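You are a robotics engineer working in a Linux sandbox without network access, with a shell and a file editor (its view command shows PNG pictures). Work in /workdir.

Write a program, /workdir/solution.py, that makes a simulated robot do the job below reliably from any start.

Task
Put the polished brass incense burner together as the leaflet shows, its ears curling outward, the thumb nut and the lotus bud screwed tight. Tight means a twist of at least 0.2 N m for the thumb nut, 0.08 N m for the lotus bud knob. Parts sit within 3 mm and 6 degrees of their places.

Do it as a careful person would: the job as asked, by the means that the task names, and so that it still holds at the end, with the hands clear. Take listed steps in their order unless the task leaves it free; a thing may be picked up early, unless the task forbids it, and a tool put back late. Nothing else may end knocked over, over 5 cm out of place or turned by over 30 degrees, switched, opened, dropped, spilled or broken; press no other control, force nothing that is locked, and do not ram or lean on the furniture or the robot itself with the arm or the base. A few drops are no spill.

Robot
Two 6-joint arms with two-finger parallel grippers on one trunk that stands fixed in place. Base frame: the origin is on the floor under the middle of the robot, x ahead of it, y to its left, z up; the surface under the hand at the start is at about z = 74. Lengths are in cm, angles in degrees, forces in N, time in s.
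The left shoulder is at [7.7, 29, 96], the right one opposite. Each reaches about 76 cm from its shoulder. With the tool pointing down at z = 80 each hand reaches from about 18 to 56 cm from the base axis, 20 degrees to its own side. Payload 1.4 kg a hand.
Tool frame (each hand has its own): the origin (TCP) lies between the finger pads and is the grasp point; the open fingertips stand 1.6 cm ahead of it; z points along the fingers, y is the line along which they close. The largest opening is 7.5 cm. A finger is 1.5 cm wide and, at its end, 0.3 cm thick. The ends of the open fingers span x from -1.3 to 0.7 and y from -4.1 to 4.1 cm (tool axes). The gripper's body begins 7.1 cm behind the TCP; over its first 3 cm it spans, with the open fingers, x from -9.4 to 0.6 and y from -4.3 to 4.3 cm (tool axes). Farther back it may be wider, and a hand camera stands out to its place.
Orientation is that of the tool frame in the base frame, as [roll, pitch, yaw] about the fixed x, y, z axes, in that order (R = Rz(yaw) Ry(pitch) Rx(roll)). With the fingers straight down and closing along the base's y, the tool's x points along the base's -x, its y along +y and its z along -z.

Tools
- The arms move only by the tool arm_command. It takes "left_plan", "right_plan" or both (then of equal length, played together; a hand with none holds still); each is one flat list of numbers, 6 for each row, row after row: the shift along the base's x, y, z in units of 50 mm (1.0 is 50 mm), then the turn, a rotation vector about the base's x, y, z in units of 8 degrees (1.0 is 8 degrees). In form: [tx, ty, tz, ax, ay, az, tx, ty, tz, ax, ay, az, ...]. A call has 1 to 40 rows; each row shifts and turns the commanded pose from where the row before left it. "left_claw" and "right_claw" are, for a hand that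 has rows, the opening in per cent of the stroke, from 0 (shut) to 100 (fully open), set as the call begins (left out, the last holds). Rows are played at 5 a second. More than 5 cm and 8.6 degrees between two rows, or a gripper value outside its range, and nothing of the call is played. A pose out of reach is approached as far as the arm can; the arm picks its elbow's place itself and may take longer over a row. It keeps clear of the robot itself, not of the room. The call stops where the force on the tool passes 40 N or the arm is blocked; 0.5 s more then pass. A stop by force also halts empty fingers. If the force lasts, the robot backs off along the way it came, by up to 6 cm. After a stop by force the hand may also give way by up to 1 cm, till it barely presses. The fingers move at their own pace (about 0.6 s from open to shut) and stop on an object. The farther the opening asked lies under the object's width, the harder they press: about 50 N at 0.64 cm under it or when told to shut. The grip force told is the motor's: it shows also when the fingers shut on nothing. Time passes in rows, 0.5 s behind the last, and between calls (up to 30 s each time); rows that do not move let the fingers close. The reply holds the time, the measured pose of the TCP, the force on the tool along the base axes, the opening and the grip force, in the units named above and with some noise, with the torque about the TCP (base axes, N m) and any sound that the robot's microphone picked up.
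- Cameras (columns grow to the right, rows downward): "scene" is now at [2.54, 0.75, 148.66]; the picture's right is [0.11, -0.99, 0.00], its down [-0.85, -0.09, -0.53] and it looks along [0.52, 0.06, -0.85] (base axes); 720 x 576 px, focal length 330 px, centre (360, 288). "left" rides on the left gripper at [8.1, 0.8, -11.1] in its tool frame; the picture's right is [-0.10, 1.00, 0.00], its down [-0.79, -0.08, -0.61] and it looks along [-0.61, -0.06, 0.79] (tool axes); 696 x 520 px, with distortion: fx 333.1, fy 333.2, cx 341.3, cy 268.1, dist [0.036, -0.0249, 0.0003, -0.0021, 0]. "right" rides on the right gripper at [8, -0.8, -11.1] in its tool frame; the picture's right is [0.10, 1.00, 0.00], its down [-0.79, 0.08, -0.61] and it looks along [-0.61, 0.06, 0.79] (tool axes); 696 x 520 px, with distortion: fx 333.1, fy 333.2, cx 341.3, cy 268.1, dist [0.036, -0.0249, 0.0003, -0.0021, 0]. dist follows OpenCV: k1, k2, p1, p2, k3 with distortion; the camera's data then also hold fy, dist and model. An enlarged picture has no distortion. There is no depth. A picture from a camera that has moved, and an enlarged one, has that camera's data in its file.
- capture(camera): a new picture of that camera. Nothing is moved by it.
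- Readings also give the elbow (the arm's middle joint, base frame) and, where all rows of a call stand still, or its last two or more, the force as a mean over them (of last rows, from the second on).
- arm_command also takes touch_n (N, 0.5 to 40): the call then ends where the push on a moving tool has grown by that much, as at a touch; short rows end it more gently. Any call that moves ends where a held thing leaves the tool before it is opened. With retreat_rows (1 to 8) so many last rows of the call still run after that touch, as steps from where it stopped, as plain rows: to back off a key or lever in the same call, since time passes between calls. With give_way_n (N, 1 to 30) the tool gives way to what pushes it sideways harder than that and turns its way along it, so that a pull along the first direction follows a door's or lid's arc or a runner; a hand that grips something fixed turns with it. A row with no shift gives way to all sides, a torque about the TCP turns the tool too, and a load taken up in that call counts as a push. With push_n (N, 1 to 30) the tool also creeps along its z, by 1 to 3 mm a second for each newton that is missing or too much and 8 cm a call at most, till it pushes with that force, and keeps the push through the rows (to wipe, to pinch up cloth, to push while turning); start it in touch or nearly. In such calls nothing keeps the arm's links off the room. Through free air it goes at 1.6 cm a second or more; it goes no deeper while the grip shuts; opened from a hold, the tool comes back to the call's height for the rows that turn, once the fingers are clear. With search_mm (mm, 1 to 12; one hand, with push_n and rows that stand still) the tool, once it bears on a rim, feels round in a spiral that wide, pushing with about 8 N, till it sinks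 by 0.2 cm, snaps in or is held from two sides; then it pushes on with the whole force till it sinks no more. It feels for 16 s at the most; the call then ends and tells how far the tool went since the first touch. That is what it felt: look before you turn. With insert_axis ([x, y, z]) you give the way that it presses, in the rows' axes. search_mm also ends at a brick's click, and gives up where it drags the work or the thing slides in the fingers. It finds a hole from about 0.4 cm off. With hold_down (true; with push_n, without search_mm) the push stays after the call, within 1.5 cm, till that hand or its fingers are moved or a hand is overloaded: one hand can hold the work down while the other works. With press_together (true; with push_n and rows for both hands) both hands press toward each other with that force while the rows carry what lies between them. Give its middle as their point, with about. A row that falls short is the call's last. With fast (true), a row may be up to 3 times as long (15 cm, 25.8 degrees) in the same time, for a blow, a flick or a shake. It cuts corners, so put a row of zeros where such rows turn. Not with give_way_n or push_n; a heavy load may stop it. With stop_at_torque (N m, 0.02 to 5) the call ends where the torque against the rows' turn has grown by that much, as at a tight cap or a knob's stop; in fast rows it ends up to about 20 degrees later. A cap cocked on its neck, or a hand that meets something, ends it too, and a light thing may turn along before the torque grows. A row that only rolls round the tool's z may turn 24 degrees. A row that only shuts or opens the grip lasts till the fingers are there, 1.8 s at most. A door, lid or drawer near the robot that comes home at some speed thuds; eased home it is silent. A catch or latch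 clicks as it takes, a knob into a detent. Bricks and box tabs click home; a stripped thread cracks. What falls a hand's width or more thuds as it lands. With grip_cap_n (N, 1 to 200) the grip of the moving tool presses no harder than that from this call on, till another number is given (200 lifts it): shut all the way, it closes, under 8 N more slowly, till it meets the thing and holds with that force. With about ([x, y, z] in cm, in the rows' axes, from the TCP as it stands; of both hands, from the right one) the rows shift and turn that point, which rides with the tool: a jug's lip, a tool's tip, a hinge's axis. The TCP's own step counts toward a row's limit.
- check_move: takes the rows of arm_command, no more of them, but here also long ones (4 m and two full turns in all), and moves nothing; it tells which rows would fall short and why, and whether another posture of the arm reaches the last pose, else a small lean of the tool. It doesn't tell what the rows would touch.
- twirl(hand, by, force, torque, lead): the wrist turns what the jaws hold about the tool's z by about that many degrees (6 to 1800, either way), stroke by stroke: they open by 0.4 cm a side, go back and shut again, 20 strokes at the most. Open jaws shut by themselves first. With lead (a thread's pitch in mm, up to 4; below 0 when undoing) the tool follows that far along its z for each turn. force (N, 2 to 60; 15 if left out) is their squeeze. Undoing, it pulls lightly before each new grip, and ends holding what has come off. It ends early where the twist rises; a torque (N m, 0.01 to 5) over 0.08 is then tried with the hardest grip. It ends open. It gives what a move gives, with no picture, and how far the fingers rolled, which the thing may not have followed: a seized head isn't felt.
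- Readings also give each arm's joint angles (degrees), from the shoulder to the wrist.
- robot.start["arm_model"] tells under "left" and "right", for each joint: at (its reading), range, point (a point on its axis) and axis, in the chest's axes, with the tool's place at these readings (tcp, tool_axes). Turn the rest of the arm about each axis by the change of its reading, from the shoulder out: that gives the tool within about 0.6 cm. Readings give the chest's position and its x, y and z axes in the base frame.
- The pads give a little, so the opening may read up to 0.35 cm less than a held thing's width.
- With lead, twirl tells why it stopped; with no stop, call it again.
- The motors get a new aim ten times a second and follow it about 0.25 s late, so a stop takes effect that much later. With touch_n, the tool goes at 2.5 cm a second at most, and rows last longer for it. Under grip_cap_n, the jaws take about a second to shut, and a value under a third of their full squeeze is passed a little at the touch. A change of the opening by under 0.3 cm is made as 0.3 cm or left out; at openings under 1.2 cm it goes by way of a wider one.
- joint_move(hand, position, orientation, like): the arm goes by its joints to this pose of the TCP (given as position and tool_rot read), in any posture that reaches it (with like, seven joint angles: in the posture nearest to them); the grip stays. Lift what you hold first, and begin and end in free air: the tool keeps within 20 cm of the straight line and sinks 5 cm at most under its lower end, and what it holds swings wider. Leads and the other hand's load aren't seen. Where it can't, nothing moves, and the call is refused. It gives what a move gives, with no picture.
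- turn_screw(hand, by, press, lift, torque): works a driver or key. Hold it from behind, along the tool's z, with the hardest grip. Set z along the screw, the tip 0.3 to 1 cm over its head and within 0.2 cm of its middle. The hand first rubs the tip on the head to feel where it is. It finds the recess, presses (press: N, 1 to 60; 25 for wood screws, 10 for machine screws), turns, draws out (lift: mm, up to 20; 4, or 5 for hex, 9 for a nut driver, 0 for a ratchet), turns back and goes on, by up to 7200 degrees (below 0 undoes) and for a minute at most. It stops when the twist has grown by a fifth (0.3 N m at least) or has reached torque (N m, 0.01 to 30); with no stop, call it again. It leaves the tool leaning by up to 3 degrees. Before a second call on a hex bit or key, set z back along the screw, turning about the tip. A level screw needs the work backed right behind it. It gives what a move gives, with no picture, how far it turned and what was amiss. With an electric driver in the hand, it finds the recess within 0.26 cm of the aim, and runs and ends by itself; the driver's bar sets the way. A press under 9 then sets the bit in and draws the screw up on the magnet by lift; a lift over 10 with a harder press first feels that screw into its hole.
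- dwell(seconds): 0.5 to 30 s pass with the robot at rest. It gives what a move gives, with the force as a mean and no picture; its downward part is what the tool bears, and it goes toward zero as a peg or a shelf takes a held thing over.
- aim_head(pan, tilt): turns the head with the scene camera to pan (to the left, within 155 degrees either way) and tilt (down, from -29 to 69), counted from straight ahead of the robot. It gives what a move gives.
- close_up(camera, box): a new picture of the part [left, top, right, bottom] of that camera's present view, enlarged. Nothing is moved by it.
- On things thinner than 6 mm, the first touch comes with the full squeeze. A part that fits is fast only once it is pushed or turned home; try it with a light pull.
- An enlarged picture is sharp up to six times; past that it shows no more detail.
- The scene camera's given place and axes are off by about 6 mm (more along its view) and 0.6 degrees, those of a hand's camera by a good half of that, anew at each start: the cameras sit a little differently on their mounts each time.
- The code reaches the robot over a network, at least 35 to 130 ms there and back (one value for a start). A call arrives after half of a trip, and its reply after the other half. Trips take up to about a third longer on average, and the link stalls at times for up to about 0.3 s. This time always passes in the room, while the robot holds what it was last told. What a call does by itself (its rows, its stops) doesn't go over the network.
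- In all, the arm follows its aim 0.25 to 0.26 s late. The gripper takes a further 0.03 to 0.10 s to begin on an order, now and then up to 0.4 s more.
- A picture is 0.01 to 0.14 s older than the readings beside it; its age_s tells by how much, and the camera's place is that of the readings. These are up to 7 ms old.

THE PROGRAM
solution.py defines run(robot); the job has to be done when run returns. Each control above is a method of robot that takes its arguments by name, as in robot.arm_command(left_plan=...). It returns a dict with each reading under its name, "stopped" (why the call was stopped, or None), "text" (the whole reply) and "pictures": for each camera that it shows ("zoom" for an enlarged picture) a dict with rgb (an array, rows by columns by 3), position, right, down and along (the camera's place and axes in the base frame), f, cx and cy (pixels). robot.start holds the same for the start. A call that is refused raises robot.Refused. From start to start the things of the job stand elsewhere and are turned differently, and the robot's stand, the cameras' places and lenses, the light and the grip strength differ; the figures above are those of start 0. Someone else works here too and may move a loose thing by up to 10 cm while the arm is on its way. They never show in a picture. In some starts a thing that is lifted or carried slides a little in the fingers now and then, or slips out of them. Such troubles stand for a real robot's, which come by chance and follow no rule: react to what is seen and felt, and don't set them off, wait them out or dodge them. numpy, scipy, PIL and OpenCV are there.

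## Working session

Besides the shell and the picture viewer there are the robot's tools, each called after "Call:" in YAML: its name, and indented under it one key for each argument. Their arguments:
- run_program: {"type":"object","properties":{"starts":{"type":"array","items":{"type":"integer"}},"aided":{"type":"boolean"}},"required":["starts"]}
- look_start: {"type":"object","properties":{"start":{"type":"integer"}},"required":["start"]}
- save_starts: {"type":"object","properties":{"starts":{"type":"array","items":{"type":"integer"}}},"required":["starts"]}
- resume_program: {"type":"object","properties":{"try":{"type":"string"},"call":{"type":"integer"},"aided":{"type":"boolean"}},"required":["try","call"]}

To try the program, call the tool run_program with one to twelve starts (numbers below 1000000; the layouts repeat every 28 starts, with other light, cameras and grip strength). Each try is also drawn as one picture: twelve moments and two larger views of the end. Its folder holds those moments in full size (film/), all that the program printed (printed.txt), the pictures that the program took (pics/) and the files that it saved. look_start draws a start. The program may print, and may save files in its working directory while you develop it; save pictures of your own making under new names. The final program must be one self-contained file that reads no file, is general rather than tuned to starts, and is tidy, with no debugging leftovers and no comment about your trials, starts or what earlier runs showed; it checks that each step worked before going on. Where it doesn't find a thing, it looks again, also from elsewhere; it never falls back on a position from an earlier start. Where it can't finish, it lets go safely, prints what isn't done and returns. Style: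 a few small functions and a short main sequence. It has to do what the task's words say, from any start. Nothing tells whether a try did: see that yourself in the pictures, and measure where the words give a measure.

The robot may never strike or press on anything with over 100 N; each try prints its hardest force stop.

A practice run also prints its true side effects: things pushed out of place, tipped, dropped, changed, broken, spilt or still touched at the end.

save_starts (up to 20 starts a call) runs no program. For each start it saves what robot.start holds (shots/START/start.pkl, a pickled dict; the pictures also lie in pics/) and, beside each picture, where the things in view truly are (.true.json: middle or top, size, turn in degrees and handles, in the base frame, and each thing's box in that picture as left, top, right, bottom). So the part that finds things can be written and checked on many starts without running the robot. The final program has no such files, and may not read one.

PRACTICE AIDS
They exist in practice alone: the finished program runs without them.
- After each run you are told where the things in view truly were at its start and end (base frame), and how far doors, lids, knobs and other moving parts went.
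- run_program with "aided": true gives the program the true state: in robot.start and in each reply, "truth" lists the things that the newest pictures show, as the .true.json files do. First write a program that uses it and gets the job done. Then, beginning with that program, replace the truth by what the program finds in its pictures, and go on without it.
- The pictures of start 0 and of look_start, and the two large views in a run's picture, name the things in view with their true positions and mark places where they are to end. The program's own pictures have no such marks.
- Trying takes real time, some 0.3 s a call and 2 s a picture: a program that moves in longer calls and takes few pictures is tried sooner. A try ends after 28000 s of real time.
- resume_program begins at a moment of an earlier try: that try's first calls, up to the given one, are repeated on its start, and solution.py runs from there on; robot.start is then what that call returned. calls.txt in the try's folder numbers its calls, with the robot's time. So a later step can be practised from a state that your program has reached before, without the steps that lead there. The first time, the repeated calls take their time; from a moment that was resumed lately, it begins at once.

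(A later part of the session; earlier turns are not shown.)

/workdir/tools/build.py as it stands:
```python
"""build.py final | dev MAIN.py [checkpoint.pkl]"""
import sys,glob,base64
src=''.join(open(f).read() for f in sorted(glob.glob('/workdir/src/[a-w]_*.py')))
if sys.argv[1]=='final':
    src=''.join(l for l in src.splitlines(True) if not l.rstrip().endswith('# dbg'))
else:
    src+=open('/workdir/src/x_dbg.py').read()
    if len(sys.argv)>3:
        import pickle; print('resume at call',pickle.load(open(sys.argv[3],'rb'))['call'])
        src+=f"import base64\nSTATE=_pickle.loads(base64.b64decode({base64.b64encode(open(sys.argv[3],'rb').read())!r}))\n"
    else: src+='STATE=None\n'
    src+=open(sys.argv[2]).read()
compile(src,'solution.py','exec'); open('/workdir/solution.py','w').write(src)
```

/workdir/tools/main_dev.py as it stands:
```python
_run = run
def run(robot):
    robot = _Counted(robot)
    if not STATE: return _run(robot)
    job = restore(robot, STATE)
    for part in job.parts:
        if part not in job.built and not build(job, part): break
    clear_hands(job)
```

```bash
cd /workdir; export OMP_NUM_THREADS=1; (timeout 500 python3 tools/tplan.py 1,2,3 0,2,7 > /tmp/t0.txt 2>&1 &) ; timeout 500 python3 tools/tplan.py 4,5,6,7 0,2,7 > /tmp/t1.txt 2>&1; sleep 3; cat /tmp/t0.txt /tmp/t1.txt | grep -v plans | cut -c1-200; python3 tools/build.py dev tools/main_dev.py
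```

```text
plan stem 1.2 left 0 use 0 [  7  14 122  32  10  78] [-61  46  65  60   5  33] [28. -8. 76.] [0. 0. 1.]
plan stem 1.2 left 0 use 0 [ -5  14 122  29   7  60] [-60  46  65  58   1   4] [28. -8. 76.] [0. 0. 1.]
plan stem 1.2 left 0 use 0 [19 33 92 46 11 54] [-60  44  69  60  13  64] [28. -8. 76.] [0. 0. 1.]
plan bowl 1.2 left 0 use 0 [15 46 62 67 20 74] [-59  30  77  70  20  80] [28. -8. 80.] [0. 0. 1.]
plan bowl 1.2 left 0 use 0 [ 3 42 70 65 20 80] [-66  35  70  56  -6 -16] [28. -8. 80.] [0. 0. 1.]
plan bowl 1.12 left 0 use 0 [15 61 37 56 20 24] [-56  14 114   9  28  26] [28. -8. 80.] [0. 0. 1.]
plan thumb nut 0.65 right 0 use 0 [ 13  51  65  64   0 -96] [ 52  13 105  62   0 -94] [28. -8. 82.] [0. 0. 1.]
plan thumb nut 1.2 right 2 use 0 [-14  40  93  41 -38 -85] [  0  53  76  66  24 -57] [ 42. -39.  76.] [-0.5 -0.8 -0.4]
    8.5s
plan thumb nut 1.2 right 1 use 0 [-31  37  99  44 -42 -91] [-36  55  76  67 -33  59] [ 41. -40.  74.] [0.  0.1 1. ]
    8.4s
plan thumb nut 0.65 right 0 use 0 [ -9  35  96  49   0 -89] [ 52  13 105  62   0 -94] [28. -8. 82.] [0. 0. 1.]
plan thumb nut 0.64 right 0 use 0 [  21   57   53   72    0 -108] [ 52  13 105  62   0 -94] [28. -8. 82.] [0. 0. 1.]
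plan first ear 1.14 right 0 use 0 [ -7  67  40  58 -51   7] [  2  19 101  65 -50 -19] [ 31. -15.  83.] [0. 0. 1.]
plan first ear 0.9 left 0 use 0 [-30  61  64  -2  17 -55] [-72  -6 138   3 -41 -97] [25. -2. 83.] [0. 0. 1.]
plan first ear 0.9 left 0 use 0 [-24  57  69  -3  22 -52] [-72  -6 138   3 -41 -97] [25. -2. 83.] [0. 0. 1.]
plan second ear 0.9 left 0 use 0 [-30  64  57   2  17 -55] [-72  -6 138   3 -41 -97] [25. -2. 83.] [0. 0. 1.]
plan second ear 1.2 right 0 use 0 [ -6  65  44  56 -51   7] [  2  19 101  65 -50 -19] [ 31. -15.  83.] [0. 0. 1.]
plan second ear 1.2 right 0 use 0 [  0  64  48  46 -50  18] [  2  19 101  65 -50 -19] [ 31. -15.  83.] [0. 0. 1.]
plan lid 1.2 left 0 use 0 [-41  62  43  56  36  58] [-59  14  97  28   3   4] [28. -8. 86.] [0. 0. 1.]
plan lid 1.2 left 0 use 0 [-37  63  43  47  37  49] [-59  12 104  20   4   4] [28. -8. 86.] [0. 0. 1.]
plan lid 1.2 left 0 use 0 [-34  57  53  47  33  49] [-59  14  97  28   3   4] [28. -8. 86.] [0. 0. 1.]
plan lotus bud 1.2 right 1 use 0 [-4 46 87  3  0  0] [-31  59  64  69 -30  66] [ 46. -40.  74.] [0.  0.1 1. ]
    5.1s
plan lotus bud 1.2 right 0 use 0 [ -8  44  80  56   0 -88] [ 52   8  93  79   0 -94] [28. -8. 91.] [0. 0. 1.]
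plan lotus bud 1.2 right 2 use 0 [12 59 55 74 -1  9] [-12  31 108  43  -7  68] [ 36. -28.  75.] [ 0.2 -1.   0.1]
    5.5s
plan lotus bud 1.2 right 1 use 0 [-23  50  91  61 -30  51] [-16  22 126  20 -40 -71] [ 36. -30.  74.] [0.1 0.1 1. ]
    5.0s
plan lotus bud 1.2 right 0 use 0 [  8  24 115  40   0 -97] [ 52   8  93  79   0 -94] [28. -8. 91.] [0. 0. 1.]
plan lotus bud 1.2 right 2 use 0 [ 23  52  65  60  -2 -38] [  3  26 116  40  -1  43] [ 29. -24.  75.] [ 0.8 -0.6  0.1]
    4.2s
plan lotus bud 1.2 right 1 use 0 [ -6  53  85  74 -19  28] [-16  22 126  20 -40 -71] [ 36. -30.  74.] [0.1 0.1 1. ]
plan lotus bud 1.2 right 0 use 0 [  8  24 115  40   0 -97] [ 52   8  93  79   0 -94] [28. -8. 91.] [0. 0. 1.]
```

Call:
run_program:
  starts: [22,23,24,25,26,27,44,49]

```text
start 22: the program ran to its end; ended at 1749 s after 586 calls; force stops 0; side effects: none; picture: runs/047_start22/film.png
truly, at the start (base frame, cm): brass plinth middle [53.0, 10.6, 79.0], turned -98.0 degrees; burner stem middle [40.0, 35.9, 76.8], turned 54.0 degrees; burner bowl middle [53.7, 35.8, 78.1], turned 98.0 degrees; burner ear middle [57.2, -10.1, 78.3], turned 90.0 degrees; burner ear middle [57.2, -19.9, 78.3], turned -90.0 degrees; pierced burner lid middle [47.0, -11.0, 77.6], turned -90.0 degrees; thumb nut middle [50.5, -22.5, 76.3], turned -90.0 degrees; lotus bud knob middle [45.8, -20.5, 76.1], turned -64.0 degrees; long red lacquer board middle [50.5, 32.8, 74.4], turned -74.0 degrees; square red lacquer board middle [51.0, -15.0, 75.3], turned -90.0 degrees
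truly, at the end (base frame, cm): brass plinth middle [27.5, -6.8, 79.0], turned -63.0 degrees; burner stem middle [27.5, -6.9, 78.2], turned -63.0 degrees; burner bowl middle [27.6, -6.9, 83.5], turned 115.0 degrees; burner ear middle [24.1, 0.5, 86.6], turned 115.0 degrees; burner ear middle [31.1, -14.2, 86.6], turned -65.0 degrees; pierced burner lid middle [27.6, -7.0, 88.9], turned -150.0 degrees; thumb nut middle [27.5, -6.8, 84.1], turned 105.0 degrees; lotus bud knob middle [27.6, -7.0, 92.9], turned 111.0 degrees; long red lacquer board middle [50.5, 32.8, 74.4], turned -74.0 degrees; square red lacquer board middle [50.9, -15.0, 75.3], turned -90.0 degrees
Trying again: the left arm was stopped in row 31 (left hand): the arm was blocked; the commanded pose is now the measured one.
Trying again: the left arm was stopped in row 9 (left hand): the held thing left the tool; the commanded pose is now the measured one.
Trying again: the right arm was stopped in row 9 (right hand): the held thing left the tool; the commanded pose is now the measured one.
Trying again: the right arm was stopped in row 8 (right hand): the held thing left the tool; the commanded pose is now the measured one.
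Trying again: the right arm was stopped in row 5 (right hand): the held thing left the tool; the commanded pose is now the measured one.
The incense burner is put together.

start 23: the program ran to its end; ended at 1447 s after 469 calls; force stops 0; side effects: none; picture: runs/047_start23/film.png
truly, at the start (base frame, cm): brass plinth middle [51.8, 15.8, 79.0], turned -79.0 degrees; burner stem middle [38.8, 36.8, 76.5], turned -86.0 degrees; burner bowl middle [56.3, 37.7, 78.1], turned -96.0 degrees; burner ear middle [57.2, -5.1, 78.3], turned 90.0 degrees; burner ear middle [57.2, -14.9, 78.3], turned -90.0 degrees; pierced burner lid middle [48.4, -9.6, 77.6], turned -4.0 degrees; thumb nut middle [50.5, -17.5, 76.3], turned -90.0 degrees; lotus bud knob middle [44.2, -17.5, 76.8], turned -90.0 degrees; long red lacquer board middle [52.3, 38.2, 74.4], turned -96.0 degrees; incense burner leaflet middle [76.3, 17.5, 87.3], turned -90.0 degrees
truly, at the end (base frame, cm): brass plinth middle [28.6, -8.0, 79.0], turned -64.0 degrees; burner stem middle [28.6, -7.9, 78.2], turned 116.0 degrees; burner bowl middle [28.6, -8.0, 83.5], turned -64.0 degrees; burner ear middle [25.0, -0.6, 86.6], turned 116.0 degrees; burner ear middle [32.2, -15.3, 86.6], turned -64.0 degrees; pierced burner lid middle [28.6, -7.9, 88.9], turned -72.0 degrees; thumb nut middle [28.6, -8.0, 84.1], turned -84.0 degrees; lotus bud knob middle [28.6, -7.9, 92.9], turned -15.0 degrees; long red lacquer board middle [52.4, 38.2, 74.4], turned -96.0 degrees
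The incense burner is put together.

start 24: the program ran to its end; ended at 1682 s after 544 calls; force stops 0; side effects: none; picture: runs/047_start24/film.png
truly, at the start (base frame, cm): brass plinth middle [51.8, 8.4, 79.0], turned -75.0 degrees; burner stem middle [39.2, 37.2, 76.8], turned -174.0 degrees; burner bowl middle [52.4, 39.8, 78.1], turned -3.0 degrees; burner ear middle [57.2, -10.1, 78.3], turned 90.0 degrees; burner ear middle [57.2, -19.9, 78.3], turned -90.0 degrees; pierced burner lid middle [45.5, -12.3, 77.6], turned 34.0 degrees; thumb nut middle [46.3, -22.9, 76.3], turned 74.0 degrees; lotus bud knob middle [39.5, -22.4, 75.4], turned 160.0 degrees; long red lacquer board middle [50.3, 31.8, 74.4], turned -87.0 degrees; square red lacquer board middle [51.0, -15.0, 75.3], turned -90.0 degrees
truly, at the end (base frame, cm): brass plinth middle [28.0, -7.3, 79.0], turned -64.0 degrees; burner stem middle [28.0, -7.3, 78.2], turned 116.0 degrees; burner bowl middle [28.0, -7.3, 83.5], turned -67.0 degrees; burner ear middle [24.8, 0.2, 86.6], turned 113.0 degrees; burner ear middle [31.1, -14.9, 86.6], turned -67.0 degrees; pierced burner lid middle [28.1, -7.3, 88.9], turned -22.0 degrees; thumb nut middle [28.0, -7.3, 84.1], turned 76.0 degrees; lotus bud knob middle [28.1, -7.3, 92.9], turned 131.0 degrees; long red lacquer board middle [50.3, 31.8, 74.4], turned -87.0 degrees; square red lacquer board middle [50.9, -15.5, 75.3], turned -88.0 degrees
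Trying again: the right arm was stopped in row 27 (right hand): the held thing left the tool; the commanded pose is now the measured one.
The incense burner is put together.

start 25: the program ran to its end; ended at 1762 s after 573 calls; force stops 0; side effects: none; picture: runs/047_start25/film.png
truly, at the start (base frame, cm): brass plinth middle [51.3, 1.3, 79.0], turned -97.0 degrees; burner stem middle [45.0, 20.9, 76.8], turned 90.0 degrees; burner bowl middle [57.6, 29.6, 78.1], turned 178.0 degrees; burner ear middle [57.2, -20.1, 78.3], turned 90.0 degrees; burner ear middle [57.2, -29.9, 78.3], turned -90.0 degrees; pierced burner lid middle [43.9, -21.1, 77.6], turned 83.0 degrees; thumb nut middle [53.7, -27.3, 76.3], turned -47.0 degrees; lotus bud knob middle [48.6, -32.1, 76.1], turned 177.0 degrees; square red lacquer board middle [51.0, -25.0, 75.3], turned -90.0 degrees; long red lacquer board middle [51.0, 23.3, 74.4], turned -93.0 degrees
truly, at the end (base frame, cm): brass plinth middle [29.0, -7.6, 79.0], turned -64.0 degrees; burner stem middle [29.1, -7.6, 78.2], turned 117.0 degrees; burner bowl middle [29.1, -7.6, 83.5], turned 115.0 degrees; burner ear middle [57.2, -20.1, 78.3], turned 90.0 degrees; burner ear middle [57.2, -29.9, 78.3], turned -90.0 degrees; pierced burner lid middle [43.9, -21.1, 77.6], turned 83.0 degrees; thumb nut middle [29.0, -7.6, 84.1], turned -44.0 degrees; lotus bud knob middle [48.6, -31.8, 76.1], turned 89.0 degrees; square red lacquer board middle [51.0, -25.0, 75.3], turned -90.0 degrees; long red lacquer board middle [51.0, 23.3, 74.4], turned -93.0 degrees
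Trying again: the left arm was stopped in row 23 (left hand): the arm was blocked; the commanded pose is now the measured one.
Trying again: the right arm was stopped in row 2 (right hand): the held thing left the tool; the commanded pose is now the measured one.
Trying again: the right arm was stopped in row 23 (right hand): the held thing left the tool; the commanded pose is now the measured one.
Trying again: the right arm was stopped in row 4 (right hand): the held thing left the tool; the commanded pose is now the measured one.
Trying again: the thumb nut is not in the fingers.
Trying again: the right arm was stopped in row 4 (right hand): the held thing left the tool; the commanded pose is now the measured one.
Trying again: the right arm was stopped in row 4 (right hand): the held thing left the tool; the commanded pose is now the measured one.
Trying again: the right arm was stopped in row 4 (right hand): the held thing left the tool; the commanded pose is now the measured one.
Trying again: the right arm was stopped in row 4 (right hand): the held thing left the tool; the commanded pose is now the measured one.
Trying again: the right arm was stopped in row 4 (right hand): the held thing left the tool; the commanded pose is now the measured one.
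Trying again: the right arm was stopped in row 4 (right hand): the held thing left the tool; the commanded pose is now the measured one.
Trying again: the right arm was stopped in row 4 (right hand): the held thing left the tool; the commanded pose is now the measured one.
Trying again: the right arm was stopped in row 4 (right hand): the held thing left the tool; the commanded pose is now the measured one.
Not in place: thumb nut, first ear, second ear, lid, lotus bud.

start 26: the program ran to its end; ended at 1489 s after 491 calls; force stops 0; side effects: none; picture: runs/047_start26/film.png
truly, at the start (base frame, cm): brass plinth middle [50.6, 7.4, 79.0], turned -90.0 degrees; burner stem middle [40.8, 31.0, 76.8], turned -132.0 degrees; burner bowl middle [56.0, 34.0, 78.1], turned 94.0 degrees; burner ear middle [57.2, -10.1, 78.3], turned 90.0 degrees; burner ear middle [57.2, -19.9, 78.3], turned -90.0 degrees; pierced burner lid middle [43.1, -11.1, 77.6], turned -165.0 degrees; thumb nut middle [45.0, -24.6, 76.3], turned 176.0 degrees; lotus bud knob middle [52.8, -9.5, 76.1], turned -155.0 degrees; long red lacquer board middle [51.9, 32.6, 74.4], turned -91.0 degrees; square red lacquer board middle [51.0, -15.0, 75.3], turned -90.0 degrees
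truly, at the end (base frame, cm): brass plinth middle [27.4, -6.7, 79.0], turned -65.0 degrees; burner stem middle [27.4, -6.6, 78.2], turned 115.0 degrees; burner bowl middle [27.4, -6.7, 83.5], turned 113.0 degrees; burner ear middle [24.2, 0.8, 86.6], turned 113.0 degrees; burner ear middle [30.7, -14.2, 86.6], turned -67.0 degrees; pierced burner lid middle [27.4, -6.8, 88.9], turned 79.0 degrees; thumb nut middle [27.4, -6.7, 84.1], turned -175.0 degrees; lotus bud knob middle [27.4, -6.8, 92.9], turned 80.0 degrees; long red lacquer board middle [51.9, 32.6, 74.4], turned -91.0 degrees; square red lacquer board middle [51.0, -15.0, 75.3], turned -90.0 degrees
The incense burner is put together.

start 27: the program ran to its end; ended at 1549 s after 499 calls; force stops 0; side effects: none; picture: runs/047_start27/film.png
truly, at the start (base frame, cm): brass plinth middle [50.7, 9.5, 79.0], turned -85.0 degrees; burner stem middle [39.3, 39.2, 76.8], turned 53.0 degrees; burner bowl middle [54.0, 40.2, 78.1], turned -107.0 degrees; burner ear middle [58.8, -10.8, 78.3], turned 90.0 degrees; burner ear middle [58.8, -20.6, 78.3], turned -90.0 degrees; pierced burner lid middle [42.9, -11.1, 77.6], turned -128.0 degrees; thumb nut middle [52.9, -20.6, 76.3], turned 37.0 degrees; lotus bud knob middle [45.3, -21.8, 76.1], turned -43.0 degrees; long red lacquer board middle [48.0, 34.2, 74.4], turned -95.0 degrees; square red lacquer board middle [52.6, -15.6, 75.3], turned -90.0 degrees
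truly, at the end (base frame, cm): brass plinth middle [27.0, -6.8, 79.0], turned -66.0 degrees; burner stem middle [26.9, -6.8, 78.2], turned -65.0 degrees; burner bowl middle [27.0, -6.8, 83.5], turned 111.0 degrees; burner ear middle [24.0, 0.8, 86.6], turned 111.0 degrees; burner ear middle [30.0, -14.4, 86.6], turned -69.0 degrees; pierced burner lid middle [27.1, -6.8, 88.9], turned -161.0 degrees; thumb nut middle [27.0, -6.8, 84.1], turned 36.0 degrees; lotus bud knob middle [27.1, -6.8, 92.9], turned 145.0 degrees; long red lacquer board middle [48.0, 34.2, 74.4], turned -95.0 degrees
The incense burner is put together.

start 44: the program ran to its end; ended at 225 s after 101 calls; force stops 0; side effects: none; picture: runs/047_start44/film.png
truly, at the start (base frame, cm): brass plinth middle [51.2, 16.1, 79.0], turned -90.0 degrees; burner stem middle [35.6, 49.9, 76.0], turned -164.0 degrees; burner bowl middle [54.5, 45.7, 78.1], turned -71.0 degrees; burner ear middle [57.6, 0.0, 78.3], turned 90.0 degrees; burner ear middle [57.6, -9.9, 78.3], turned -90.0 degrees; pierced burner lid middle [43.2, -1.0, 77.6], turned 102.0 degrees; thumb nut middle [54.1, -12.2, 76.3], turned 3.0 degrees; lotus bud knob middle [44.6, -12.5, 76.8], turned -90.0 degrees; long red lacquer board middle [53.1, 41.5, 74.4], turned -89.0 degrees; square red lacquer board middle [51.4, -5.0, 75.3], turned -90.0 degrees
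truly, at the end (base frame, cm): brass plinth middle [59.1, 17.5, 79.0], turned -93.0 degrees; burner stem middle [35.6, 49.9, 76.0], turned -164.0 degrees; burner bowl middle [54.5, 45.7, 78.1], turned -71.0 degrees; burner ear middle [57.6, 0.0, 78.3], turned 90.0 degrees; burner ear middle [57.6, -9.9, 78.3], turned -90.0 degrees; pierced burner lid middle [43.2, -1.0, 77.6], turned 102.0 degrees; thumb nut middle [54.1, -12.2, 76.3], turned 3.0 degrees; lotus bud knob middle [44.6, -12.5, 76.8], turned -90.0 degrees; long red lacquer board middle [53.1, 41.5, 74.4], turned -89.0 degrees
Trying again: the plinth is not where it was.
Trying again: the plinth can't be reached.
Trying again: the plinth can't be reached.
Trying again: the plinth can't be reached.
Trying again: the plinth can't be reached.
Trying again: the plinth can't be reached.
Trying again: the plinth can't be reached.
Trying again: the plinth can't be reached.
Trying again: the plinth can't be reached.
Trying again: the plinth can't be reached.
Trying again: the plinth can't be reached.
Trying again: the plinth can't be reached.
Not in place: plinth, stem, bowl, thumb nut, first ear, second ear, lid, lotus bud.

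start 49: the program ran to its end; ended at 1516 s after 497 calls; force stops 0; side effects: none; picture: runs/047_start49/film.png
truly, at the start (base frame, cm): brass plinth middle [51.0, 5.3, 79.0], turned -83.0 degrees; burner stem middle [41.3, 36.9, 76.6], turned 127.0 degrees; burner bowl middle [57.6, 33.3, 78.1], turned -90.0 degrees; burner ear middle [57.2, -10.1, 78.3], turned 90.0 degrees; burner ear middle [57.2, -19.9, 78.3], turned -90.0 degrees; pierced burner lid middle [47.0, -11.0, 77.6], turned -90.0 degrees; thumb nut middle [50.5, -22.5, 76.3], turned -90.0 degrees; lotus bud knob middle [39.1, -23.9, 75.3], turned -170.0 degrees; long red lacquer board middle [53.6, 33.3, 74.4], turned -90.0 degrees
truly, at the end (base frame, cm): brass plinth middle [28.4, -6.4, 79.0], turned -64.0 degrees; burner stem middle [28.4, -6.4, 78.2], turned 117.0 degrees; burner bowl middle [28.4, -6.4, 83.5], turned 114.0 degrees; burner ear middle [25.0, 1.0, 86.6], turned 114.0 degrees; burner ear middle [31.8, -13.9, 86.6], turned -66.0 degrees; pierced burner lid middle [28.5, -6.4, 88.9], turned -162.0 degrees; thumb nut middle [28.4, -6.4, 84.1], turned -81.0 degrees; lotus bud knob middle [28.5, -6.4, 92.9], turned 75.0 degrees; long red lacquer board middle [53.6, 33.3, 74.4], turned -90.0 degrees
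The incense burner is put together.
```

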